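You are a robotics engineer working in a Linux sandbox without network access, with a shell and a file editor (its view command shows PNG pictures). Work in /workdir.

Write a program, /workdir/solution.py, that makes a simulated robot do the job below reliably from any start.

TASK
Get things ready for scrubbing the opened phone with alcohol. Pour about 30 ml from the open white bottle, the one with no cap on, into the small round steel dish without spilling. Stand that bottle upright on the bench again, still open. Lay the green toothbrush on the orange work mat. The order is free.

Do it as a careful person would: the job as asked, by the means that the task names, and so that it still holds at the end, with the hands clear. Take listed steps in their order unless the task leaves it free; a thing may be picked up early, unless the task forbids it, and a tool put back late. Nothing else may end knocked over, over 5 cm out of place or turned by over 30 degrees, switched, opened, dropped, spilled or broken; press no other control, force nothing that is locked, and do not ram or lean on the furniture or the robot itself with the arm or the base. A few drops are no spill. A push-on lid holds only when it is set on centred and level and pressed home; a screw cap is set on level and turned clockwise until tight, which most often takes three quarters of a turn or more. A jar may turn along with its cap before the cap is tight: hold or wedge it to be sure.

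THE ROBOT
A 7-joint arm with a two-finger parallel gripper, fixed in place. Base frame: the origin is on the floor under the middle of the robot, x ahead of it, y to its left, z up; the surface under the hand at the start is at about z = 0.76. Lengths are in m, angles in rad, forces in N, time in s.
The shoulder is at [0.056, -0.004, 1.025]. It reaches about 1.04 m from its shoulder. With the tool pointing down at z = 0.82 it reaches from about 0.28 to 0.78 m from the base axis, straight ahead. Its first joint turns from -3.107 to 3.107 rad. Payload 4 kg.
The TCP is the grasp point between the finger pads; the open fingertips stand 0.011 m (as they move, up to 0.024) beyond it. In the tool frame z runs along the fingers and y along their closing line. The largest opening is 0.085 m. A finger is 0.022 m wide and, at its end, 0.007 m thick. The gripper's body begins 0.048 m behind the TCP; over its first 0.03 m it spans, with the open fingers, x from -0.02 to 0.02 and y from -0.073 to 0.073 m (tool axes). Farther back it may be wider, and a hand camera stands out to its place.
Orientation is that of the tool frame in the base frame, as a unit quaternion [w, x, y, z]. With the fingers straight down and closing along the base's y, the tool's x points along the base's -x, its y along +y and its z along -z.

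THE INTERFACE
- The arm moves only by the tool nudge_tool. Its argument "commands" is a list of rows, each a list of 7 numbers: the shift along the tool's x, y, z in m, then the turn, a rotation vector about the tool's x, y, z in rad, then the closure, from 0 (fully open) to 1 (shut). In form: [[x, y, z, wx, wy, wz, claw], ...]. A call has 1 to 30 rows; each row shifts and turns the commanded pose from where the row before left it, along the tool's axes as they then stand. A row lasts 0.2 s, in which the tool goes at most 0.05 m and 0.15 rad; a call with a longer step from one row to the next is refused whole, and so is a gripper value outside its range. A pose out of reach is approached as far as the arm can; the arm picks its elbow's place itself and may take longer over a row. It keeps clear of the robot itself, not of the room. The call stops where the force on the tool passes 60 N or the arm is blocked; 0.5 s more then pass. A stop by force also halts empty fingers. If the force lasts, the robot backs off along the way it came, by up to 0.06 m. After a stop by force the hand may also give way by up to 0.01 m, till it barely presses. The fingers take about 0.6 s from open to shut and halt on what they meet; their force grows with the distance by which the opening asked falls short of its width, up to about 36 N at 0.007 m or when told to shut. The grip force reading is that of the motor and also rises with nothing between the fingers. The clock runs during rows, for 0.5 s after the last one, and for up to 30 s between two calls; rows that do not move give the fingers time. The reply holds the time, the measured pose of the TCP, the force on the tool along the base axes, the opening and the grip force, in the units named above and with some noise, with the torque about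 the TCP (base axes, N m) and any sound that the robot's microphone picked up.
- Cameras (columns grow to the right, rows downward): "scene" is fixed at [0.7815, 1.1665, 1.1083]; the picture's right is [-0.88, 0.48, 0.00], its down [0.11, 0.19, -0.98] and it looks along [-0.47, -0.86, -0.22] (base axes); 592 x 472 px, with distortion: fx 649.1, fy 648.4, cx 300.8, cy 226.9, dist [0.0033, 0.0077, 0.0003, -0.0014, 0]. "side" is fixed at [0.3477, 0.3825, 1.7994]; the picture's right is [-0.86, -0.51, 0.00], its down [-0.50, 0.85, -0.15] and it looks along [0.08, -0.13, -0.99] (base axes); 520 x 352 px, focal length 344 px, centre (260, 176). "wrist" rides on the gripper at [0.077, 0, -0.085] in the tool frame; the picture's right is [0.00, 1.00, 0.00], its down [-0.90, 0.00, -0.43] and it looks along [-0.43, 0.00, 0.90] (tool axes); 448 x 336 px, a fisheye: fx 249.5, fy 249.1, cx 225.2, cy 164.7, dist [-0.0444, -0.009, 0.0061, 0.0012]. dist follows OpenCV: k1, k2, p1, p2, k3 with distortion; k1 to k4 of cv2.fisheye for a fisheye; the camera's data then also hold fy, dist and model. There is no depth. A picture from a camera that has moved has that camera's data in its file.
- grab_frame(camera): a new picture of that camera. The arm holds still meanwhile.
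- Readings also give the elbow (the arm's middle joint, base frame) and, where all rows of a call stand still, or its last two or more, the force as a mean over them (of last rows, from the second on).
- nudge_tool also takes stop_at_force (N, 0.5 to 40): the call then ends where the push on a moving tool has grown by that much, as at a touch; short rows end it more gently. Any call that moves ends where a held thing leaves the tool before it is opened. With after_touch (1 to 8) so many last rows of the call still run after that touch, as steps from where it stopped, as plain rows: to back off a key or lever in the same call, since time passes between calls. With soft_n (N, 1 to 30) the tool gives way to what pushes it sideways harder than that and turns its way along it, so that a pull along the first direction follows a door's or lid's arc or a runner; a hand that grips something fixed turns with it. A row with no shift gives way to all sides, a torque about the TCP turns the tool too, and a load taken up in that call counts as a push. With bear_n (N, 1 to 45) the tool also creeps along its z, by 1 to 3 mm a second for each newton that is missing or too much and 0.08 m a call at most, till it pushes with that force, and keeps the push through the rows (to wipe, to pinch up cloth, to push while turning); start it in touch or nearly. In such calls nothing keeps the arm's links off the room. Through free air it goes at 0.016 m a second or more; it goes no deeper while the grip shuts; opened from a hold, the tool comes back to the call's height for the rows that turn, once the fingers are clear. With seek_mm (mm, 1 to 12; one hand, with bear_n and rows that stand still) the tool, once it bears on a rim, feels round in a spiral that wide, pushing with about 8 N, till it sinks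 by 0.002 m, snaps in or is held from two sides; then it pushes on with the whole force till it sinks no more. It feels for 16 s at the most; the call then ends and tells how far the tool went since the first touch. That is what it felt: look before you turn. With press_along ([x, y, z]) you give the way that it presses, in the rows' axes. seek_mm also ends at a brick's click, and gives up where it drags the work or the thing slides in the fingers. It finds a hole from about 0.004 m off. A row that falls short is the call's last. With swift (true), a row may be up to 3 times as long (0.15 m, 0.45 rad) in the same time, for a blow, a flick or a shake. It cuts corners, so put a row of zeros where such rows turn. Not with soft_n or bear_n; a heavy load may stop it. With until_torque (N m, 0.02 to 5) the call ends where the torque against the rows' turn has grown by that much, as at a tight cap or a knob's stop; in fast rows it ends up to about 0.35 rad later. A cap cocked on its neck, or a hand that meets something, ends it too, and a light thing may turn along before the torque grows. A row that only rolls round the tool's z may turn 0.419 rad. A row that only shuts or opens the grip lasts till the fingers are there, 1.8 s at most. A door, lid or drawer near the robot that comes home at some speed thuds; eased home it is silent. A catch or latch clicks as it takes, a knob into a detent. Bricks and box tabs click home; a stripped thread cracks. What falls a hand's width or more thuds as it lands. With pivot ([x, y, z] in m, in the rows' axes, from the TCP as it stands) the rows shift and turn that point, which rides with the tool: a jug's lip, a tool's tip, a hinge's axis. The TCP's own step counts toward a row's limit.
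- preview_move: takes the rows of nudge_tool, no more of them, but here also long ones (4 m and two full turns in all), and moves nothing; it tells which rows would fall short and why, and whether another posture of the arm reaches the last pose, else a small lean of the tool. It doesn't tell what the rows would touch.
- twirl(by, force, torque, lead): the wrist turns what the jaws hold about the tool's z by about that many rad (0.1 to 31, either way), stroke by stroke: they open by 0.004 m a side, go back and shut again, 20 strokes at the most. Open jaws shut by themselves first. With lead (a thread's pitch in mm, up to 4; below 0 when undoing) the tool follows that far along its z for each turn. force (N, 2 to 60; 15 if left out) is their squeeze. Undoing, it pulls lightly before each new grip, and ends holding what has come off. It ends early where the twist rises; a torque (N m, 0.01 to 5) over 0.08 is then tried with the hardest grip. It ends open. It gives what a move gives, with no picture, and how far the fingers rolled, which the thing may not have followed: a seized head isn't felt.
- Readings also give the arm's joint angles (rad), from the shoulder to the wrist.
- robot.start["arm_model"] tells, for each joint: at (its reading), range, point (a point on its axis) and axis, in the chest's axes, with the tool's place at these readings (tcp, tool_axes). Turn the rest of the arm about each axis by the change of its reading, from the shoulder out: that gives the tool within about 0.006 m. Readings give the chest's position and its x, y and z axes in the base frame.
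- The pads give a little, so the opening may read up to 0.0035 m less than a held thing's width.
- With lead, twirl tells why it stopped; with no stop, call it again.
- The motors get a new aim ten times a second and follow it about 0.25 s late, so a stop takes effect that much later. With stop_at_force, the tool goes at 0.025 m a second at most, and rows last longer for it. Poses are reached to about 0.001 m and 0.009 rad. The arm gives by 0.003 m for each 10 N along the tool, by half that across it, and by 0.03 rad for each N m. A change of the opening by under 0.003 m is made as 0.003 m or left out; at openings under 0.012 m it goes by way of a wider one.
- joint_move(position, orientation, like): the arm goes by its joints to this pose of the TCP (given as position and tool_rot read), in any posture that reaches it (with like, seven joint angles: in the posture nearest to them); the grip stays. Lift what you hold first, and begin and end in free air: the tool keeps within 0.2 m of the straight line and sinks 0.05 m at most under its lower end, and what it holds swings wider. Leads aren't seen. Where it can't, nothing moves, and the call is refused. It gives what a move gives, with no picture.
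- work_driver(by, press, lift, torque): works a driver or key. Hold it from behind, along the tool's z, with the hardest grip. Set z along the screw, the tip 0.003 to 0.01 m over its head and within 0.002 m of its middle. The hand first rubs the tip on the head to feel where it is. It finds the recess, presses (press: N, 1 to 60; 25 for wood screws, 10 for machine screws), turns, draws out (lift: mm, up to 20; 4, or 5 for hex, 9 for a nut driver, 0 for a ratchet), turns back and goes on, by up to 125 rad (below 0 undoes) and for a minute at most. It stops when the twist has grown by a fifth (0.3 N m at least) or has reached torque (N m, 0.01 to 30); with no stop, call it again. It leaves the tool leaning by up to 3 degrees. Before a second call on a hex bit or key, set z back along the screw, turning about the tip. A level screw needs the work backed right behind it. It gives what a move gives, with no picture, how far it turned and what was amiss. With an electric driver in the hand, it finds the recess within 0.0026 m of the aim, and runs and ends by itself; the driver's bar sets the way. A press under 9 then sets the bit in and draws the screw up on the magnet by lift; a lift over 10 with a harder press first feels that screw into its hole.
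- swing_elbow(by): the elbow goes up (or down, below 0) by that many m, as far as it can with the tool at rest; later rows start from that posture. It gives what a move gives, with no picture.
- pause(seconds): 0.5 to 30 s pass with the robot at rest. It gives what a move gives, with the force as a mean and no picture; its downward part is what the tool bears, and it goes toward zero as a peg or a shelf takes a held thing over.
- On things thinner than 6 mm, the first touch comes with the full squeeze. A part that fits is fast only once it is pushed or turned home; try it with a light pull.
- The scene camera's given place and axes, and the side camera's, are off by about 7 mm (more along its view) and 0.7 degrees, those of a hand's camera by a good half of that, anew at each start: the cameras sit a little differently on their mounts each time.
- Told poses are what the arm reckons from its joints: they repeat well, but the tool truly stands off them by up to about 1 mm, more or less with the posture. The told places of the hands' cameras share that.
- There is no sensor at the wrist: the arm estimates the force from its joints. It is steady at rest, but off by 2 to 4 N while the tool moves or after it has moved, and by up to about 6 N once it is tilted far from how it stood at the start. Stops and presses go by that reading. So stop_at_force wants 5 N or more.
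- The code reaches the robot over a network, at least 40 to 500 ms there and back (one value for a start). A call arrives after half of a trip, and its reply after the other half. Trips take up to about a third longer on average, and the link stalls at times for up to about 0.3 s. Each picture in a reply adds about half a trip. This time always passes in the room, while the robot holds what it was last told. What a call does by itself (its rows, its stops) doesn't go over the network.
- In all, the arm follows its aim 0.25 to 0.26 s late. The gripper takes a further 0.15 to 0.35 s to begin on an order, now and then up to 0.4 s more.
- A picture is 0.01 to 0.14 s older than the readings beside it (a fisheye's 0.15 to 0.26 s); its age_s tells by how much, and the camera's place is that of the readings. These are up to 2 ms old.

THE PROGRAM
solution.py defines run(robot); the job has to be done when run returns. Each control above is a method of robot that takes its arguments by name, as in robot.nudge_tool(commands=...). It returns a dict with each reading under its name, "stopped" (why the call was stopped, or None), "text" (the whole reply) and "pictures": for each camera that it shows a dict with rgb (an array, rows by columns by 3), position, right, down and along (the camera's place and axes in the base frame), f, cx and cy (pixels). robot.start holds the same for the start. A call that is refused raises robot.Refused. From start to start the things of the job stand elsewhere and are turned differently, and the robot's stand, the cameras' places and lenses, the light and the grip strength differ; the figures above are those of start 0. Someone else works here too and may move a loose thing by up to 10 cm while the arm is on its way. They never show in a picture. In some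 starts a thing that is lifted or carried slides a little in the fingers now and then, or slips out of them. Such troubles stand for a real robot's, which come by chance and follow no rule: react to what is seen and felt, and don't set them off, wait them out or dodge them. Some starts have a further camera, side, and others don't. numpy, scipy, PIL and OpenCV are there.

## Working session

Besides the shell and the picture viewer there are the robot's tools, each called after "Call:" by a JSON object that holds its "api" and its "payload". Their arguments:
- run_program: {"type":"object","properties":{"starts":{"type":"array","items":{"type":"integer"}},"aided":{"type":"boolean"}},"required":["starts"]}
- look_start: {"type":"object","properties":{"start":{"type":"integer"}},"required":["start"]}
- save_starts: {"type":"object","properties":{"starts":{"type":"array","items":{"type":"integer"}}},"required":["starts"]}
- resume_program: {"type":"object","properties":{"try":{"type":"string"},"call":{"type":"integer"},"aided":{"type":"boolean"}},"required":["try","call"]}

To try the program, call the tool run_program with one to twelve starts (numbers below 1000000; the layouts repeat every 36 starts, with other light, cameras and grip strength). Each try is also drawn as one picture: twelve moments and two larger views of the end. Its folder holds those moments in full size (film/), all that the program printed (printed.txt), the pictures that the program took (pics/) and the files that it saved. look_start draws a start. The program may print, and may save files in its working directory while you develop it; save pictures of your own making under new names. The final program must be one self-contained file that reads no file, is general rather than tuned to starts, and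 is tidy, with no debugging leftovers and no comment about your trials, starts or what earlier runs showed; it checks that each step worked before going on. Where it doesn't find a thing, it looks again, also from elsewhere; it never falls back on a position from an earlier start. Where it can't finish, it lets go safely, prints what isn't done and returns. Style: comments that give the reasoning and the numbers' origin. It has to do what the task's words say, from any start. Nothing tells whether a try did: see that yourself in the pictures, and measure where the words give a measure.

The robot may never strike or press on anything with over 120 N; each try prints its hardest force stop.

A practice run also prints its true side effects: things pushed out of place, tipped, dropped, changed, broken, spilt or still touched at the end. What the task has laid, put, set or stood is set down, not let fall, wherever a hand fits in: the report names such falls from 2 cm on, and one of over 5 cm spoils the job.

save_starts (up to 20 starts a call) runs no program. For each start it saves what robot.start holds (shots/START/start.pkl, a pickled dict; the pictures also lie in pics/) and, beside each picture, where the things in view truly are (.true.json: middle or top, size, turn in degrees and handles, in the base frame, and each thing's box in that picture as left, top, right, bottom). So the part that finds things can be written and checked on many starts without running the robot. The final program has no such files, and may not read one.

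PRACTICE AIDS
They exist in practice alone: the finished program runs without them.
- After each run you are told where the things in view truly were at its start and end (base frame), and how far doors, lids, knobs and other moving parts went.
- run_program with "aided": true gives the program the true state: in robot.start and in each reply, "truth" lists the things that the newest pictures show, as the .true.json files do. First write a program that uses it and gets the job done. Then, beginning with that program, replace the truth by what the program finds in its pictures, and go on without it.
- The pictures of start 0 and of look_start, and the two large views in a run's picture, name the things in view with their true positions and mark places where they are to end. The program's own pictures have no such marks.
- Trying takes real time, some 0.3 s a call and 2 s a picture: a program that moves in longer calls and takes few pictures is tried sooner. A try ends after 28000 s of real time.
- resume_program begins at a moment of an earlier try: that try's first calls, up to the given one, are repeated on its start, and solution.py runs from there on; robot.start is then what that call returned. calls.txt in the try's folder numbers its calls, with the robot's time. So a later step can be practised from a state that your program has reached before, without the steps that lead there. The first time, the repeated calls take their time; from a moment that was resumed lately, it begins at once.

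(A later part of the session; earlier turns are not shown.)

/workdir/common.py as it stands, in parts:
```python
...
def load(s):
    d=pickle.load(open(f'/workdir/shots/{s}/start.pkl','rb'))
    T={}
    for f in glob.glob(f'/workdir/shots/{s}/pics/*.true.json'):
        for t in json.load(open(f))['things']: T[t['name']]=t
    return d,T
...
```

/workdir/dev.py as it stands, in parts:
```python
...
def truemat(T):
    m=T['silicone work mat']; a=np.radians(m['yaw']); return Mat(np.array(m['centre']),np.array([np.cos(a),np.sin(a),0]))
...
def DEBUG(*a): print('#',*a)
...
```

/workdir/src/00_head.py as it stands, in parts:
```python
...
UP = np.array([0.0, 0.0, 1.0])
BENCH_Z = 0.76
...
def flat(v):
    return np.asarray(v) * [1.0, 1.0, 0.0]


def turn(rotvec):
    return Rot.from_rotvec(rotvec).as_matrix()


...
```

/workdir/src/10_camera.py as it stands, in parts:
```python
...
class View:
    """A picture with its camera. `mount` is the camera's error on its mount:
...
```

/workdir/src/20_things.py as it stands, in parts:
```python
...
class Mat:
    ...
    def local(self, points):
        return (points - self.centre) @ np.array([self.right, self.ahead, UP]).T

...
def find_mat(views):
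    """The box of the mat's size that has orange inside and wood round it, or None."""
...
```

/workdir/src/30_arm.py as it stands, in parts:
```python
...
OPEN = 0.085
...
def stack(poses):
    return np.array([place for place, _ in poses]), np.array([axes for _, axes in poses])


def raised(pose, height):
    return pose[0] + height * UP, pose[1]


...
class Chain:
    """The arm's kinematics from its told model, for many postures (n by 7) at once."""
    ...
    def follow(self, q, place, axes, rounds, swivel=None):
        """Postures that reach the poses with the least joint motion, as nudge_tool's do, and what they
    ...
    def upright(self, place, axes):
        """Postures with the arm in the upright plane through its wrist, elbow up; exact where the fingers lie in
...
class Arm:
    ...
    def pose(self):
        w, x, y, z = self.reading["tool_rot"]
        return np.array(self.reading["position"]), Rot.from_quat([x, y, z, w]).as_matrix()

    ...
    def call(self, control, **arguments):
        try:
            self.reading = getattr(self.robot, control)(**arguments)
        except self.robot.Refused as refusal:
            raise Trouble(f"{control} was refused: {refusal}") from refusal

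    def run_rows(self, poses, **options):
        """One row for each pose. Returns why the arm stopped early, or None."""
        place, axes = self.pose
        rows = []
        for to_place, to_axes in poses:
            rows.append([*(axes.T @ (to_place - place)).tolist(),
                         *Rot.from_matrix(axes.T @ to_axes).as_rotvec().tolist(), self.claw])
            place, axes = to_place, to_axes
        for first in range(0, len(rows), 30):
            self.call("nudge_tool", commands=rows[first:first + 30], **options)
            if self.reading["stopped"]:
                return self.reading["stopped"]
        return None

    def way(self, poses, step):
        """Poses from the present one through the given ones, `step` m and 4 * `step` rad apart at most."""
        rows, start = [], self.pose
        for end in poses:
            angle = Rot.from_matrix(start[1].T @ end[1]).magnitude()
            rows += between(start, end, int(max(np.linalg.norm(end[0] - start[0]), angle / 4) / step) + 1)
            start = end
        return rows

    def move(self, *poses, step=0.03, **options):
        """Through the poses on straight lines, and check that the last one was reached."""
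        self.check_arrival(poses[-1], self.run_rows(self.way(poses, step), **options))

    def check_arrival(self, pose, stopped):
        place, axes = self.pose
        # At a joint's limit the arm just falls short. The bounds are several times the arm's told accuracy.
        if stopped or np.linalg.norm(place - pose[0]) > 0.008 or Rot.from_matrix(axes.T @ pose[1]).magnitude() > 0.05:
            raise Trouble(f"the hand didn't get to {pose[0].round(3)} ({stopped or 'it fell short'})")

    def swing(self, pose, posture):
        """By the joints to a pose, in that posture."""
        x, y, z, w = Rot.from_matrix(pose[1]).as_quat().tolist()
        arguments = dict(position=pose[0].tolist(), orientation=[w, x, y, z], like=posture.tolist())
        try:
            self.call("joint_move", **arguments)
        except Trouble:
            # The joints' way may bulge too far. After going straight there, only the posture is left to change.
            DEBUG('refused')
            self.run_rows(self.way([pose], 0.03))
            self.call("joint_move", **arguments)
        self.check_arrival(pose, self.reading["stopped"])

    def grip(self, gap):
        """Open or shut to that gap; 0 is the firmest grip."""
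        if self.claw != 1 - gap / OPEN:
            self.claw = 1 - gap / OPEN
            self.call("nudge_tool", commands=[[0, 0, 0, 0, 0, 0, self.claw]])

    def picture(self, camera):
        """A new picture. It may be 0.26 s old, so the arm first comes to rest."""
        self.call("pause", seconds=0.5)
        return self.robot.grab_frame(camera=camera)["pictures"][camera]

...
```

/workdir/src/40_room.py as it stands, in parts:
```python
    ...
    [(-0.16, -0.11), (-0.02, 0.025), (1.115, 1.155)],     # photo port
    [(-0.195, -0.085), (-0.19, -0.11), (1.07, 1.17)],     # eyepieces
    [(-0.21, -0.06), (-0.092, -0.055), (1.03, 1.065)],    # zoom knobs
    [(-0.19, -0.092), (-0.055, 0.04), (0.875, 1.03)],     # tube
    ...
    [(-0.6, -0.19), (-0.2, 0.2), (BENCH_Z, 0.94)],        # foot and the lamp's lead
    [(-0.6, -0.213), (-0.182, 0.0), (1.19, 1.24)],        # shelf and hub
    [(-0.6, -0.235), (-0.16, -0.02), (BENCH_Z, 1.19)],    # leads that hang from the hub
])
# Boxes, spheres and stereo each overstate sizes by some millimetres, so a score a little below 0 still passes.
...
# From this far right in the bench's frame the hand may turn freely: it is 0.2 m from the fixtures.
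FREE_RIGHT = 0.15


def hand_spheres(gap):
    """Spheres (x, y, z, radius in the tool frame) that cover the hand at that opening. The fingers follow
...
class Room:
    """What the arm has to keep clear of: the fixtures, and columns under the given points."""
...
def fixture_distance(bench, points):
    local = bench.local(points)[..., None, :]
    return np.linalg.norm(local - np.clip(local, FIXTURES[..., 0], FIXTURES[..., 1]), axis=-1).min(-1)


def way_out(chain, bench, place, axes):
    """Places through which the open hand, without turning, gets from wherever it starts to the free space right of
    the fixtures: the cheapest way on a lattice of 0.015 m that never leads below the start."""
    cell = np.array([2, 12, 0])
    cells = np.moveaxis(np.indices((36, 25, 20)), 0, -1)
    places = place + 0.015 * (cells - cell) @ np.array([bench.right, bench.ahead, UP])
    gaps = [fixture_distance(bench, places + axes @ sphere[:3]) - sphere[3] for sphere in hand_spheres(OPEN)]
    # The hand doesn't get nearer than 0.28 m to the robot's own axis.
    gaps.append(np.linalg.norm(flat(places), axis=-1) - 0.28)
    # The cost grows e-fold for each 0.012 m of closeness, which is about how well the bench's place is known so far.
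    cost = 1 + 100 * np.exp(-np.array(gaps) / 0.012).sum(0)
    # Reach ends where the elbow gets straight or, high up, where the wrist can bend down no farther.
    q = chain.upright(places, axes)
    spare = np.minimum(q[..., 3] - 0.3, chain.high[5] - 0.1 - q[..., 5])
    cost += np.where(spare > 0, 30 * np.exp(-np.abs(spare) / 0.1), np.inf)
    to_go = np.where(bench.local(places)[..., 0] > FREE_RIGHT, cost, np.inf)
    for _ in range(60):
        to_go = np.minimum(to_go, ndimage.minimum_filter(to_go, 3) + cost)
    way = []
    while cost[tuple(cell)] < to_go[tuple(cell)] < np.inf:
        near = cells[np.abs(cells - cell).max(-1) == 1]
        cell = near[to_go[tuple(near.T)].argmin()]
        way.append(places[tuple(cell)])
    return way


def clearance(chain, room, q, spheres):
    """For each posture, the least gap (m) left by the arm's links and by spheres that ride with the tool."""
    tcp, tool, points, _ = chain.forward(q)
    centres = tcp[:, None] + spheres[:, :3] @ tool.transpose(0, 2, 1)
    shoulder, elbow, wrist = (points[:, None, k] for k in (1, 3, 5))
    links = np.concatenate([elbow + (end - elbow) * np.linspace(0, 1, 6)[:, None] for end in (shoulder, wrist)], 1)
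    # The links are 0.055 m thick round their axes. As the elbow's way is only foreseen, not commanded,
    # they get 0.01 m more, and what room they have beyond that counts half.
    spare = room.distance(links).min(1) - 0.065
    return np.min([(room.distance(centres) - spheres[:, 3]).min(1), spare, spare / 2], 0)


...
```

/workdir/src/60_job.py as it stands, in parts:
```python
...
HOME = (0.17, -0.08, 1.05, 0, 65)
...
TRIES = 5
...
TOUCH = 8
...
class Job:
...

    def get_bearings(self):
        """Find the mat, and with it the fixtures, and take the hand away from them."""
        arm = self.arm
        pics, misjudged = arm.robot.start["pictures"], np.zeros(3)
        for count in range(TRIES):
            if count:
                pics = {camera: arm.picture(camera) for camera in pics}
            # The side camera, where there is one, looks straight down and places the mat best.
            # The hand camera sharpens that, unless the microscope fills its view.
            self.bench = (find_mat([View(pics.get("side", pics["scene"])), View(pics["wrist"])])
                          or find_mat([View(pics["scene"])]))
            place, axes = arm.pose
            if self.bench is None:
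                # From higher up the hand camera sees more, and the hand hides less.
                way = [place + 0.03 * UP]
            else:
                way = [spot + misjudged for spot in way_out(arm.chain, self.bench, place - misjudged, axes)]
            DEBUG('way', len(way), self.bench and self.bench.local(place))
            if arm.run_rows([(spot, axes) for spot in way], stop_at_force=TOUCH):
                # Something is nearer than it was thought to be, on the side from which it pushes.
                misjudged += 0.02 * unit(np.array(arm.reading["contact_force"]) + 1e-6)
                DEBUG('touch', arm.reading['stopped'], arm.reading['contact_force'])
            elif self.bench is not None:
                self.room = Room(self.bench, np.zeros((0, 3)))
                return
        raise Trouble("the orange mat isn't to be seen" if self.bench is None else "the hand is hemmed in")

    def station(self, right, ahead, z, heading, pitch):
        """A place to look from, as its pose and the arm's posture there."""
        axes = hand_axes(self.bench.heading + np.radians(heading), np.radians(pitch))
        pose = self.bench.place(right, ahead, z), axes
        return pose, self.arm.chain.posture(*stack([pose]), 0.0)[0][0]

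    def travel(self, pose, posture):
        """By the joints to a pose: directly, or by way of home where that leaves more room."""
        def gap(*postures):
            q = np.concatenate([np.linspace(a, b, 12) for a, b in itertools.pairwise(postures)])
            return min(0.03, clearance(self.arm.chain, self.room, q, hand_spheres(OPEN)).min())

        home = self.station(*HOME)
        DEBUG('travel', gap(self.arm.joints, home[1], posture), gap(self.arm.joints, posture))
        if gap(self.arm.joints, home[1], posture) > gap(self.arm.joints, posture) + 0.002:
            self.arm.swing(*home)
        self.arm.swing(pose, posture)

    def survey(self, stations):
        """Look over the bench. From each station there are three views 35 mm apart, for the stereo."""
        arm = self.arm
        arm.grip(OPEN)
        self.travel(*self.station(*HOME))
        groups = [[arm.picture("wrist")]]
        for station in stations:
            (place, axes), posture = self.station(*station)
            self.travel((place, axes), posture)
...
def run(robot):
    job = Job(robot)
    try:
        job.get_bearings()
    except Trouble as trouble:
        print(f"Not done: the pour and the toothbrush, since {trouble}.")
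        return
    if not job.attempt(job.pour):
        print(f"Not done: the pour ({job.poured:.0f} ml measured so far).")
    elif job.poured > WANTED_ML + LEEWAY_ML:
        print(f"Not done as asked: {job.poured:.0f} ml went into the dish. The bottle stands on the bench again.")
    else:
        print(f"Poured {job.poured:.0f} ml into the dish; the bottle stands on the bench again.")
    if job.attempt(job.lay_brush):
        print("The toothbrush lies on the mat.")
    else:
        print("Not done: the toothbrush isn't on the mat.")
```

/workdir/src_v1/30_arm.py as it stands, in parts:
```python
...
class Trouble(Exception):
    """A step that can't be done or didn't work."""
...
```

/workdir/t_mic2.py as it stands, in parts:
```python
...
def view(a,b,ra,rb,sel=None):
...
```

```bash
cd /workdir; cat > edit.py <<'E'
def edit(p,*pairs):
    s=open(p).read()
    for a,b in pairs:
        assert s.count(a)==1,(p,a,s.count(a))
        s=s.replace(a,b)
    open(p,'w').write(s)
def swap(p,a,b,new):
    s=open(p).read(); i=s.index(a); j=s.index(b,i); open(p,'w').write(s[:i]+new+s[j:])
E
python - <<'E'
from edit import *
edit('src/40_room.py',
('''    [(-0.195, -0.085), (-0.19, -0.11), (1.07, 1.17)],     # eyepieces
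''','''    [(-0.195, -0.085), (-0.19, -0.15), (1.11, 1.17)],     # eyepieces
    [(-0.19, -0.088), (-0.15, -0.11), (1.06, 1.155)],     # their tubes
'''),
('''    [(-0.6, -0.213), (-0.182, 0.0), (1.19, 1.24)],        # shelf and hub
    [(-0.6, -0.235), (-0.16, -0.02), (BENCH_Z, 1.19)],    # leads that hang from the hub
''','''    [(-0.6, -0.213), (-0.182, 0.0), (1.22, 1.24)],        # shelf
    [(-0.6, -0.213), (-0.17, -0.015), (1.19, 1.22)],      # hub under it
    [(-0.6, -0.235), (-0.16, -0.02), (BENCH_Z, 1.19)],    # leads that hang from the hub
'''),
('''FREE_RIGHT = 0.15
''','''FREE_RIGHT = 0.15
# The mast on the robot's own stand.
MAST = np.array([-0.055, 0.172, 0.0])
'''))
swap('src/40_room.py','def way_out','def clearance','''def hand_gaps(bench, places, axes, opening):
    """The gap that each of the hand's spheres leaves to the fixtures, with the TCP at those places."""
    return [fixture_distance(bench, places + axes @ sphere[:3]) - sphere[3] for sphere in hand_spheres(opening)]


def way_out(chain, bench, pose, opening, barred):
    """Poses through which the hand, without turning, gets from wherever it starts to the free space right of the
    fixtures: the cheapest way on a lattice of 0.015 m that never leads down from the start or to a barred place."""
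    place, axes = pose
    cell = np.array([2, 12, 0])
    cells = np.moveaxis(np.indices((36, 25, 20)), 0, -1)
    places = place + 0.015 * (cells - cell) @ np.array([bench.right, bench.ahead, UP])
    gaps = hand_gaps(bench, places, axes, opening)
    # The arm halts where the hand comes within 0.16 m of its mast or 0.17 m of its own axis.
    gaps += [np.linalg.norm(flat(places - MAST), axis=-1) - 0.16, np.linalg.norm(flat(places), axis=-1) - 0.17]
    gaps += [np.linalg.norm(places - spot, axis=-1) - 0.03 for spot in barred]
    # The cost grows e-fold for each 0.012 m of closeness, which is about how well the bench's place is known so far.
    cost = 1 + 100 * np.exp(-np.array(gaps) / 0.012).sum(0)
    # Reach ends where the elbow gets straight or, high up, where the wrist can bend down no farther.
    q = chain.upright(places, axes)
    spare = np.minimum(q[..., 3] - 0.3, chain.high[5] - 0.1 - q[..., 5])
    cost += np.where(spare > 0, 30 * np.exp(-np.abs(spare) / 0.1), 1e6)
    to_go = np.where(bench.local(places)[..., 0] > FREE_RIGHT, cost, np.inf)
    for _ in range(60):
        to_go = np.minimum(to_go, ndimage.minimum_filter(to_go, 3) + cost)
    way = []
    while cost[tuple(cell)] < to_go[tuple(cell)] < np.inf:
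        near = cells[np.abs(cells - cell).max(-1) == 1]
        cell = near[to_go[tuple(near.T)].argmin()]
        way.append((places[tuple(cell)], axes))
    return way


''')
swap('src/30_arm.py','    def run_rows','    def way(','''    def missed(self, pose):
        """Why the last call didn't get to the pose, or None. The bounds are several times the arm's told accuracy."""
        place, axes = self.pose
        short = np.linalg.norm(place - pose[0]) > 0.008 or Rot.from_matrix(axes.T @ pose[1]).magnitude() > 0.05
        return self.reading["stopped"] or ("it fell short" if short else None)

    def run_rows(self, poses, **options):
        """One row for each pose. Returns why the arm didn't get to the end, or None."""
        for first in range(0, len(poses), 30):
            rows = [[*(axes.T @ (to_place - place)).tolist(), *Rot.from_matrix(axes.T @ to_axes).as_rotvec().tolist(),
                     self.claw]
                    for (place, axes), (to_place, to_axes) in itertools.pairwise([self.pose, *poses[first:first + 30]])]
            self.call("nudge_tool", commands=rows, **options)
            if why := self.missed(poses[first + len(rows) - 1]):
                return why
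        return None

''')
swap('src/30_arm.py','    def move(','    def swing(','''    def move(self, *poses, step=0.03, **options):
        """Through the poses on straight lines, and check that the last one was reached."""
        if why := self.run_rows(self.way(poses, step), **options):
            raise Trouble(f"the hand didn't get to {poses[-1][0].round(3)} ({why})")

''')
edit('src/30_arm.py',('''        self.check_arrival(pose, self.reading["stopped"])
''','''        if why := self.missed(pose):
            raise Trouble(f"the arm didn't swing to {pose[0].round(3)} ({why})")
'''))
swap('src/60_job.py','    def get_bearings','    def station','''    def get_bearings(self):
        """Find the mat, and with it the fixtures."""
        arm = self.arm
        pics = arm.robot.start["pictures"]
        for _ in range(TRIES):
            # The side camera, where there is one, looks straight down and places the mat best.
            # The hand camera sharpens that, unless the microscope fills its view.
            self.bench = (find_mat([View(pics.get("side", pics["scene"])), View(pics["wrist"])])
                          or find_mat([View(pics["scene"])]))
            if self.bench is not None:
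                self.room = Room(self.bench, np.zeros((0, 3)))
                return
            # From higher up the hand camera sees more, and the hand hides less.
            arm.move(raised(arm.pose, 0.03), step=0.01, stop_at_force=TOUCH)
            pics = {camera: arm.picture(camera) for camera in pics}
        raise Trouble("the orange mat isn't to be seen")

    def get_clear(self):
        """Take the hand away from the fixtures, among which it may start, feeling for anything unforeseen."""
        arm, barred = self.arm, []
        if self.bench.local(arm.pose[0])[0] > FREE_RIGHT:
            return
        # Nearly shut, the hand is 0.04 m slimmer; but its fingertips then stand out 0.013 m more.
        opening = 0.02 if min(hand_gaps(self.bench, *arm.pose, 0.02)[:4]) > 0.015 else OPEN
        arm.grip(opening)
        for _ in range(2 * TRIES):
            start = arm.pose
            way = way_out(arm.chain, self.bench, start, opening, barred)
            DEBUG('way', opening, len(way), self.bench.local(start[0]))
            if not arm.run_rows(way, stop_at_force=TOUCH) or self.swing_gap(self.station(*HOME)[1]) > 0.025:
                return
            DEBUG('barred', arm.reading['text'])
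            # It touched something or met a limit: go back a step, and keep away from where it was heading.
            reached = np.linalg.norm(stack(way)[0] - arm.pose[0], axis=1).argmin()
            back = [start, *way][reached]
            barred.append(way[reached][0] + 0.5 * (way[reached][0] - back[0]))
            arm.run_rows([back])
        raise Trouble("the hand is hemmed in")

''')
swap('src/60_job.py','    def travel','    def survey','''    def swing_gap(self, *postures):
        """The least gap that the arm would leave in going through those postures by its joints, up to 0.03 m."""
        q = np.concatenate([np.linspace(a, b, 12) for a, b in itertools.pairwise([self.arm.joints, *postures])])
        return min(0.03, clearance(self.arm.chain, self.room, q, hand_spheres(OPEN)).min())

    def travel(self, pose, posture):
        """By the joints to a pose: directly, or by way of home where that leaves more room."""
        home = self.station(*HOME)
        DEBUG('travel', self.swing_gap(home[1], posture), self.swing_gap(posture))
        if self.swing_gap(home[1], posture) > self.swing_gap(posture) + 0.002:
            self.arm.swing(*home)
        self.arm.swing(pose, posture)

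''')
edit('src/60_job.py',('''        job.get_bearings()
''','''        job.get_bearings()
        job.get_clear()
'''))
E
cat > t_out.py <<'E'
exec(open('dev.py').read())
from common import load
import os
S=sorted(int(s) for s in os.listdir('shots'))
R=pickle.load(open('materr.pkl','rb')); E=R[('scene','wrist')]; E2=R[('side','wrist')]
rng=np.random.default_rng(0)
for s in S:
    d,T=load(s); m=truemat(T)
    w,x,y,z=d['tool_rot']; A=Rot.from_quat([x,y,z,w]).as_matrix(); p=np.array(d['position']); ch=Chain(d)
    if m.local(p)[0]>0.06: continue
    g0=min(hand_gaps(m,p,A,OPEN)); res=[]; ops=''
    for i,e in enumerate([np.zeros(5)]+(list(E2[rng.choice(100,4)])+list(E[rng.choice(100,6)]) if g0<0.015 else [])):
        a=np.radians(e[4]); f=Mat(m.place(e[2]/1e3,e[3]/1e3,0),turn([0,0,a])@m.right)
        op=0.02 if min(hand_gaps(f,p,A,0.02)[:4])>0.015 else OPEN; ops+='o' if op==OPEN else 'c'
        W=np.array([p]+[w[0] for w in way_out(ch,f,(p,A),op,[])])
        Wd=np.concatenate([np.linspace(a,b,4) for a,b in zip(W[:-1],W[1:])])
        G=np.array(hand_gaps(m,Wd,A,op)); G0=np.array(hand_gaps(m,p,A,OPEN))
        res.append((G.min(1)-np.minimum(G0,0)).min())   # how much deeper than at the start
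        if i==0: W0=W
    q=np.array([d['joint angles']]); miss=0
    for pt in W0:
        q,ms=ch.follow(q,pt[None],A[None],4); miss=max(miss,ms[0])
    mast=np.linalg.norm(flat(W0-MAST),axis=1).min()
    if min(res)<-1e-3 or miss>1e-3 or mast<0.185 or 'o' in ops or s==1028:
        print('%4d'%s,m.local(p).round(2),'g0 %3.0f'%(g0*1e3),ops,'n',len(W0),'end',m.local(W0[-1]).round(2),'mast %.2f miss %.3f'%(mast,miss),(np.array(res)*1e3).round().astype(int).tolist())
E
python t_out.py
```

```text
   7 [-0.05 -0.19  1.12] g0  11 ooooocooooo n 15 end [ 0.16 -0.17  1.12] mast 0.42 miss 0.000 [11, 11, 11, 11, 11, 6, 11, 11, 11, 11, 11]
  11 [-0.09 -0.16  1.2 ] g0  21 o n 17 end [ 0.15 -0.12  1.2 ] mast 0.23 miss 0.000 [21]
  14 [-0.21 -0.28  1.08] g0  14 ccccccccccc n 28 end [ 0.16 -0.25  1.08] mast 0.28 miss 0.062 [14, 14, 14, 14, 14, 14, 14, 14, 14, 14, 14]
  22 [-0.02 -0.07  1.08] g0  -2 cocooccoooo n 13 end [ 0.16 -0.14  1.08] mast 0.37 miss 0.000 [0, 0, 0, 0, 0, 0, 0, 0, 0, 0, 0]
  23 [-0.01 -0.12  1.03] g0 -12 ccccooocooc n 12 end [ 0.15 -0.22  1.03] mast 0.31 miss 0.000 [0, 0, 0, 0, 0, 0, 0, 0, 0, 0, 0]
  27 [-0.14 -0.16  1.2 ] g0  13 ooooooooooo n 21 end [ 0.16 -0.12  1.2 ] mast 0.23 miss 0.000 [13, 13, 13, 13, 13, 13, 13, 13, 13, 13, 13]
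  32 [-0.11 -0.18  1.2 ] g0  13 ooooooooooo n 19 end [ 0.16 -0.1   1.2 ] mast 0.22 miss 0.000 [13, 13, 13, 13, 13, 13, 13, 13, 13, 13, 13]
1003 [-0.04 -0.13  1.12] g0  -1 ccococooocc n 14 end [ 0.15 -0.1   1.12] mast 0.26 miss 0.000 [5, 5, 0, 5, 0, 5, 0, 0, 0, 5, 5]
1004 [-0.14 -0.21  1.2 ] g0  12 ocoooocoooc n 21 end [ 0.16 -0.12  1.2 ] mast 0.21 miss 0.000 [12, 12, 12, 12, 12, 12, 12, 12, 12, 12, 12]
1008 [ 0.   -0.12  1.04] g0   5 cccccccoccc n 11 end [ 0.15 -0.21  1.04] mast 0.28 miss 0.000 [5, 5, 5, 5, 5, 5, 5, 5, 5, 5, 5]
1009 [-0.12 -0.24  1.12] g0 -10 cccccocccco n 20 end [ 0.16 -0.15  1.12] mast 0.18 miss 0.000 [11, 11, 11, 11, 11, 0, 11, 11, 11, 11, 0]
1010 [-0.25  0.06  0.99] g0  -9 ccccccoccoo n 31 end [0.15 0.07 0.99] mast 0.43 miss 0.000 [-6, 0, 0, -6, -6, -6, -13, -5, -6, -13, -13]
1011 [-0.01 -0.14  1.02] g0  -4 cccccccccco n 12 end [ 0.16 -0.11  1.02] mast 0.22 miss 0.000 [0, 0, 0, 0, 0, 0, 0, 0, 0, 0, 0]
1012 [-0.08 -0.16  1.2 ] g0  24 o n 17 end [ 0.16 -0.11  1.2 ] mast 0.24 miss 0.000 [24]
1014 [-0.14 -0.19  1.2 ] g0  12 ooooooooooo n 21 end [ 0.16 -0.17  1.2 ] mast 0.24 miss 0.000 [12, 12, 12, 12, 12, 12, 12, 12, 12, 12, 12]
1028 [-0.1  -0.22  1.02] g0 -14 ccccccccccc n 18 end [ 0.15 -0.18  1.02] mast 0.17 miss 0.000 [0, 0, 0, 0, 0, 0, 0, 0, 0, 0, 0]
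1034 [-0.1  -0.1   1.12] g0 -13 ooooooooooo n 18 end [ 0.16 -0.13  1.12] mast 0.30 miss 0.000 [0, 0, 0, 0, 0, 0, 0, 0, 0, 0, 0]
1038 [-0.11 -0.11  1.12] g0 -11 ooooooooooo n 19 end [ 0.16 -0.11  1.12] mast 0.29 miss 0.000 [0, 0, 0, 0, 0, 0, 0, 0, 0, 0, 0]
1046 [-0.25  0.06  0.99] g0  -7 cooocccccoc n 31 end [0.15 0.08 0.99] mast 0.44 miss 0.000 [0, -13, -13, -13, -8, 0, -8, -8, -8, -13, -8]
1057 [-0.07 -0.19  1.2 ] g0  12 ooooocooooo n 16 end [ 0.15 -0.11  1.2 ] mast 0.22 miss 0.000 [12, 12, 12, 12, 12, 12, 12, 12, 12, 12, 12]
```

```bash
cd /workdir && wc -l src/*.py && cat src/00_head.py src/10_camera.py src/20_things.py
```

```text
   58 src/00_head.py
  142 src/10_camera.py
  135 src/20_things.py
  172 src/22_round.py
   42 src/24_stereo.py
  182 src/30_arm.py
  130 src/40_room.py
   95 src/50_bottle.py
   49 src/55_brush.py
  355 src/60_job.py
 1360 total
"""Pour 30 ml from the open bottle into the steel dish, stand the bottle up again, and lay the toothbrush on the mat.

The hand camera first looks over the bench from several places. These views correct the camera's error on its mount,
locate the things, and map by stereo what stands in the way. The grasps and the pour are then chosen among many
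headings for the room that they leave. The amount is measured: the camera looks down the bottle's neck at the liquid's
level before and after the pour, the tilt is worked out from the first reading, and a shortfall is topped up.
Each step is checked, and after a failure the bench is looked over anew.

Lengths are in m and, unless said otherwise, in the base frame. A pose is (place, matrix of the tool's axes).
"""
import itertools

import cv2
import numpy as np
from scipy import ndimage
from scipy.optimize import least_squares
from scipy.spatial import cKDTree
from scipy.spatial.transform import Rotation as Rot

WANTED_ML = 30.0
UP = np.array([0.0, 0.0, 1.0])
BENCH_Z = 0.76

# The things' outer sizes.
MAT_SIZE, MAT_Z = (0.257, 0.207), BENCH_Z + 0.002
BOTTLE_HEIGHT, BOTTLE_RADIUS = 0.115, 0.027
DISH_RADIUS, DISH_HEIGHT = 0.0335, 0.023
BRUSH_LENGTH = 0.185
# The bottle's build, measured in close views; its wall is as thick as its rim is wide.
NECK_RADIUS, NECK_LENGTH, SHOULDER_HEIGHT, WALL = 0.0135, 0.015, 0.078, 0.0016
# The height at which the lying brush is widest, which is where the cameras see its outline.
BRUSH_OUTLINE = 0.007


class Trouble(Exception):
    """A step that can't be done or didn't work."""


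class Slipped(Exception):
    """The held thing has shifted in the fingers."""


def unit(v):
    return v / np.linalg.norm(v, axis=-1, keepdims=True)


def flat(v):
    return np.asarray(v) * [1.0, 1.0, 0.0]


def turn(rotvec):
    return Rot.from_rotvec(rotvec).as_matrix()


def vertex(three):
    """Offset of the peak of the parabola through three samples from the middle one."""
    bend = three[0] - 2 * three[1] + three[2]
    return float(np.clip(0.5 * (three[0] - three[2]) / bend, -1, 1)) if bend < 0 else 0.0
# ---------------------------------------------------------------- cameras

class View:
    """A picture with its camera. `mount` is the camera's error on its mount:
    a shift (m) and a turn (rad), both along the camera's own axes."""

    def __init__(self, pic, mount=None):
        self.pic = pic
        self.rgb = np.asarray(pic["rgb"])
        mount = np.zeros(6) if mount is None else mount
        axes = Rot.from_matrix(np.array([pic["right"], pic["down"], pic["along"]], float).T).as_matrix()
        self.at = np.asarray(pic["position"], float) + axes @ mount[:3]
        self.axes = axes @ turn(mount[3:])
        self.focal = np.array([pic["f"], pic.get("fy", pic["f"])])
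        self.centre = np.array([pic["cx"], pic["cy"]])
        self.fisheye = pic.get("model") == "fisheye"
        self.dist = np.asarray(pic.get("dist", np.zeros(5)), float)

    def _bend(self, angle):
        k, a2 = self.dist, angle * angle
        return 1 + a2 * (k[0] + a2 * (k[1] + a2 * (k[2] + a2 * k[3])))

    def project(self, points):
        """Pixels of points. Those beyond the picture's corners (1.15 rad off the fisheye's axis, 1 rad off the
        others') are put far outside it, since the lens's polynomial would fold them back in."""
        x, y, z = np.moveaxis((points - self.at) @ self.axes, -1, 0)
        r = np.hypot(x, y) + 1e-9
        angle = np.arctan2(r, z)
        if self.fisheye:
            scale = np.where(angle < 1.15, angle * self._bend(angle), 50.0) / r
        else:
            # The fixed cameras' tangential terms are worth under a pixel and are left out.
            t2 = np.tan(np.minimum(angle, 1.0)) ** 2
            scale = np.where(angle < 1.0, np.sqrt(t2) * (1 + t2 * (self.dist[0] + t2 * self.dist[1])), 50.0) / r
        return np.stack([x * scale, y * scale], -1) * self.focal + self.centre

    def rays(self, pixels):
        """Unit directions in the base frame of the hand camera's pixels."""
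        xy = (pixels - self.centre) / self.focal
        bent = np.linalg.norm(xy, axis=-1) + 1e-9
        angle = bent
        for _ in range(6):
            angle = bent / self._bend(angle)
        return np.concatenate([xy * (np.sin(angle) / bent)[..., None], np.cos(angle)[..., None]], -1) @ self.axes.T

    def on_plane(self, pixels, z):
        rays = self.rays(pixels)
        return self.at + rays * ((z - self.at[2]) / rays[..., 2])[..., None]

    def shows(self, pixels, fingers=0.55):
        """Whether pixels lie in the picture and, for the hand camera, clear of the dark corners and of the
        open gripper, which begins at that share of the picture's height but for the gap between its fingers."""
        h, w = self.rgb.shape[:2]
        x, y = pixels[..., 0], pixels[..., 1]
        inside = (x > 1) & (y > 1) & (x < w - 2) & (y < h - 2)
        if self.fisheye:
            inside &= (y < fingers * h) | ((np.abs(x - w / 2) < 0.12 * w) & (y < 0.85 * h))
            inside &= np.linalg.norm(pixels - self.centre, axis=-1) < 250
        return inside

    def sample(self, points, image=None):
        """The picture's values at points, and where they are valid."""
        pixels = self.project(points)
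        return pick(self.rgb if image is None else image, pixels), self.shows(pixels)


def pick(image, pixels):
    """Bilinear values of an image at any array of pixels."""
    listed = pixels.reshape(-1, 2).astype(np.float32)
    # remap wants a table with fewer than 32767 rows and columns.
    table = np.concatenate([listed, np.zeros((-len(listed) % 1024, 2), np.float32)]).reshape(-1, 1024, 2)
    values = cv2.remap(image, table, None, cv2.INTER_LINEAR, borderMode=cv2.BORDER_REPLICATE)
    return values.reshape(-1, *image.shape[2:])[:len(listed)].reshape(*pixels.shape[:-1], *image.shape[2:])


class Grid:
    """A level raster over the bench: columns along `right`, rows across it."""

    def __init__(self, centre, size, step, right=(1.0, 0.0, 0.0)):
        self.step = step
        self.right = np.asarray(right, float)
        self.ahead = np.cross(UP, self.right)
        self.corner = flat(centre) - size[0] / 2 * self.right - size[1] / 2 * self.ahead
        self.shape = (int(size[1] / step), int(size[0] / step))

    def place(self, col, row, z=BENCH_Z):
        col, row = np.asarray(col, float)[..., None], np.asarray(row, float)[..., None]
        return self.corner + self.step * (col * self.right + row * self.ahead) + np.asarray(z)[..., None] * UP

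    def cell(self, points):
        offset = (points - self.corner) / self.step
        return np.stack([offset @ self.right, offset @ self.ahead], -1)

    def points(self, z=BENCH_Z):
        rows, cols = np.indices(self.shape)
        return self.place(cols, rows, z)


def shared_marks(first, second, grid, reach):
    """Pixels in each of two views of the same marks on the bench. Both views are laid flat on the grid, and patches
    of 25 cells (31 mm, a few stains of the wood) round the first one's corners are sought within `reach` cells."""
    half = 12
    wide = half + reach
    images, both = [], np.zeros(grid.shape, np.uint8)
    both[wide:-wide, wide:-wide] = 1
    for view in (first, second):
        image, valid = view.sample(grid.points(), view.rgb.astype(np.float32).mean(2))
        images.append(np.log(cv2.GaussianBlur(image, (0, 0), 0.9) + 12))
        both &= cv2.erode(valid.astype(np.uint8), np.ones((2 * half + 7,) * 2), borderValue=0)
    corners = cv2.goodFeaturesToTrack(images[0], 120, 0.002, 12, mask=both, blockSize=9)
    found = []
    for x, y in [] if corners is None else corners[:, 0].astype(int):
        match = cv2.matchTemplate(images[1][y - wide:y + wide + 1, x - wide:x + wide + 1],
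                                  images[0][y - half:y + half + 1, x - half:x + half + 1], cv2.TM_CCOEFF_NORMED)
        _, best, _, (mx, my) = cv2.minMaxLoc(match)
        if best > 0.75 and 0 < mx < 2 * reach and 0 < my < 2 * reach:
            found.append([x, y, x - reach + mx + vertex(match[my, mx - 1:mx + 2]),
                          y - reach + my + vertex(match[my - 1:my + 2, mx])])
    cells = np.reshape(found, (-1, 4)).T
    return first.project(grid.place(*cells[:2])), second.project(grid.place(*cells[2:]))


def calibrate(pics, grid):
    """The hand camera's mount error: the one that makes the bench's marks fall on the same
    spots from all views. Returns it with the marks' median disagreement."""
    def gaps(mount, pairs):
        views = [View(pic, mount) for pic in pics]
        # Many of the marks lie on the mat and on thin parts, so they are taken to be at the mat's height.
        return np.concatenate([(views[i].on_plane(a, MAT_Z) - views[j].on_plane(b, MAT_Z))[:, :2].ravel()
                               for i, j, a, b in pairs])

    mount = np.zeros(6)
    # The first round searches 20 cells (25 mm, three times the mount's usual error), the second refines.
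    for reach in (20, 5):
        pairs = [(i, j, *shared_marks(View(pics[i], mount), View(pics[j], mount), grid, reach))
                 for i, j in itertools.combinations(range(len(pics)), 2)]
        if sum(len(pair[2]) for pair in pairs) < 50:
            return mount, np.inf
        # Marks on things that stand proud of the bench are outliers, hence the robust loss.
        for scale in (0.002, 0.0005):
            mount = least_squares(gaps, mount, loss="cauchy", f_scale=scale, x_scale=0.005, args=(pairs,)).x
    return mount, np.median(np.abs(gaps(mount, pairs)))
# ---------------------------------------------------------------- flat things

def tints(rgb):
    """log(red/green), log(green/blue) and log(green). The first two don't depend on the light's strength,
    and are freed of the camera's colour cast by making the bench's light wood read (0.21, 0.32)."""
    logs = np.log(cv2.GaussianBlur(rgb.astype(np.float32), (0, 0), 0.7) + 8)
    red, yellow, light = logs[..., 0] - logs[..., 1], logs[..., 1] - logs[..., 2], logs[..., 1]
    wood = (np.abs(red - 0.21) < 0.15) & (np.abs(yellow - 0.33) < 0.15)
    if wood.mean() > 0.03:
        wood &= light > np.median(light[wood])
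        red, yellow = red - np.median(red[wood]) + 0.21, yellow - np.median(yellow[wood]) + 0.32
    return red, yellow, light


def orangeness(rgb):
    """1 on the mat, -1 on wood, 0 on all else. The mat reads (0.47, 0.29) in the two tints."""
    red, yellow, light = tints(rgb)
    # Dark brown furniture has the mat's tints, but under half of its brightness.
    warm = (red > 0.05) & (red < 0.95) & (yellow > 0.12) & (light > np.median(light) - 0.7)
    return np.clip((red - 0.5 * yellow - 0.18) / 0.04, -1, 1) * warm


def is_green(rgb):
    """The brush's handle: far less red than green, and no more blue than green, unlike cloths and picks."""
    red, yellow, _ = tints(rgb)
    return (red < -0.3) & (yellow > -0.02)


def evidence(views, grid, z, weigh):
    """Mean over the views of a per-pixel weight, laid onto the plane z; 0 where no view sees it."""
    total, count = np.zeros(grid.shape, np.float32), np.zeros(grid.shape, np.float32)
    points = grid.points(z)
    for view in views:
        values, valid = view.sample(points, weigh(view.rgb).astype(np.float32))
        total += values * valid
        count += valid
    return total / np.maximum(count, 1)


def best_box(weights, grid, size, border, angles):
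    """The box of that size whose mean weight most exceeds that of a border round it:
    (the excess, its centre, the direction of its first side)."""
    side = int(np.hypot(*grid.shape))
    inner, outer = (tuple(int(round((s + more) / grid.step)) | 1 for s in size) for more in (0, 2 * border))
    part = np.prod(inner) / np.prod(outer)
    best = (-np.inf,)
    for angle in angles:
        c, s = np.cos(angle), np.sin(angle)
        back = np.array([[c, -s], [s, c]])
        back = np.c_[back, np.array(grid.shape[::-1]) / 2 - back @ [side / 2, side / 2]]
        turned = cv2.warpAffine(weights, back, (side, side), flags=cv2.INTER_LINEAR | cv2.WARP_INVERSE_MAP)
        _, excess, _, spot = cv2.minMaxLoc((cv2.blur(turned, inner) - cv2.blur(turned, outer)) / (1 - part))
        if excess > best[0]:
            best = excess, grid.place(*(back @ [*spot, 1])), c * grid.right + s * grid.ahead
    return best


class Mat:
    """The work mat's frame: `right` runs along its long side and `ahead` along its short one, both as seen from
    the robot. The mat as first found also serves as the bench's frame."""

    def __init__(self, centre, along):
        self.centre = flat(centre)
        self.right = along * np.sign(np.cross(UP, along) @ self.centre)
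        self.ahead = np.cross(UP, self.right)
        self.heading = np.arctan2(self.ahead[1], self.ahead[0])

    def place(self, right, ahead, z):
        return self.centre + right * self.right + ahead * self.ahead + z * UP

    def local(self, points):
        return (points - self.centre) @ np.array([self.right, self.ahead, UP]).T

    def bears(self, points):
        return bool(np.all(np.abs(self.local(points)[..., :2]) < np.array(MAT_SIZE) / 2))


def find_mat(views):
    """The box of the mat's size that has orange inside and wood round it, or None."""
    grid = Grid(np.zeros(3), (1.9, 1.9), 0.01)
    orange = evidence(views, grid, BENCH_Z, orangeness)
    _, centre, _ = best_box(orange, grid, MAT_SIZE, 0.04, np.radians(range(0, 180, 10)))
    grid = Grid(centre, (0.46, 0.46), 0.003)
    # A long side of the mat faces whoever works at it. That settles which is which where part of it is hidden.
    angles = np.arctan2(centre[1], centre[0]) + np.radians(range(45, 135))
    contrast, centre, along = best_box(evidence(views, grid, BENCH_Z, orangeness), grid, MAT_SIZE, 0.018, angles)
    # A bare mat would score 2; the phone, its boards and things in the line of sight take up to half of that.
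    return Mat(centre, along) if contrast > 0.6 else None


def find_brush(views, grid):
    """Middle and direction of the toothbrush, or None: the only green thing of its length."""
    green = evidence(views, grid, BENCH_Z + BRUSH_OUTLINE, is_green)
    contrast, centre, along = best_box(green, grid, (BRUSH_LENGTH - 0.02, 0.008), 0.012, np.radians(range(0, 180, 3)))
    # The whole brush scores 0.75; the syringe's plunger, a quarter as long, can't get near half of that.
    if contrast < 0.4:
        return None
    offsets = flat(grid.points()[green > 0.3] - centre)
    offsets = offsets[np.abs(offsets @ np.cross(UP, along)) < 0.012]
    offsets = offsets[np.abs(offsets @ along) < BRUSH_LENGTH / 2 + 0.025]
    along = np.linalg.svd(offsets - offsets.mean(0), full_matrices=False)[2][0]
    across = np.cross(UP, along)
    ends = np.percentile(offsets @ along, [0.5, 99.5])
    return flat(centre) + ends.mean() * along + np.mean(offsets @ across) * across, along


def free_strip(views, mat):
    """Middle and direction of the strip of the mat that is farthest from its edges and from the parts on it."""
    grid = Grid(mat.centre, MAT_SIZE, 0.002, mat.right)
    # The brush itself is no obstacle, should part of it lie on the mat already.
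    own = ndimage.binary_dilation(evidence(views, grid, MAT_Z, is_green) > 0.2, iterations=4)
    free = ndimage.median_filter((evidence(views, grid, MAT_Z, orangeness) > 0.4) | own, 3)
    room = (ndimage.distance_transform_edt(np.pad(free, 1))[1:-1, 1:-1] * grid.step).astype(np.float32)
    # 0.025 m is all the room that the opened fingers take.
    room = np.minimum(np.pad(room, 1), 0.025)
    # Only over the mat's right half has the upright hand room beside the microscope.
    middles = grid.points(0.0)[:, grid.shape[1] // 2 + 10:].reshape(-1, 3)
    best = (-np.inf,)
    for angle in np.radians(range(0, 180, 5)):
        along = np.cos(angle) * mat.right + np.sin(angle) * mat.ahead
        lines = middles[:, None] + np.outer(np.linspace(-0.5, 0.5, 25), BRUSH_LENGTH * along)
        gaps = pick(room, 1 + grid.cell(lines))
        scores = gaps.min(1) + gaps.mean(1)
        if scores.max() > best[0]:
            best = scores.max(), middles[scores.argmax()], along
    return best[1:]


def lies_on_mat(views, mat, middle, along):
    """Whether the brush is within the mat's outline, but for the 5 mm to which both are seen, and has
    orange beside it all along, as it wouldn't on the phone or if the mat had been moved."""
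    line = middle + np.outer(np.linspace(-1, 1, 15), (BRUSH_LENGTH / 2 - 0.005) * along)
    beside = line + MAT_Z * UP + np.multiply.outer([-0.012, 0.012], np.cross(UP, along))[:, None]
    samples = [view.sample(beside, orangeness(view.rgb).astype(np.float32)) for view in views]
    return mat.bears(line) and np.any([(values > 0.4) & valid for values, valid in samples], (0, 1)).mean() > 0.8
```

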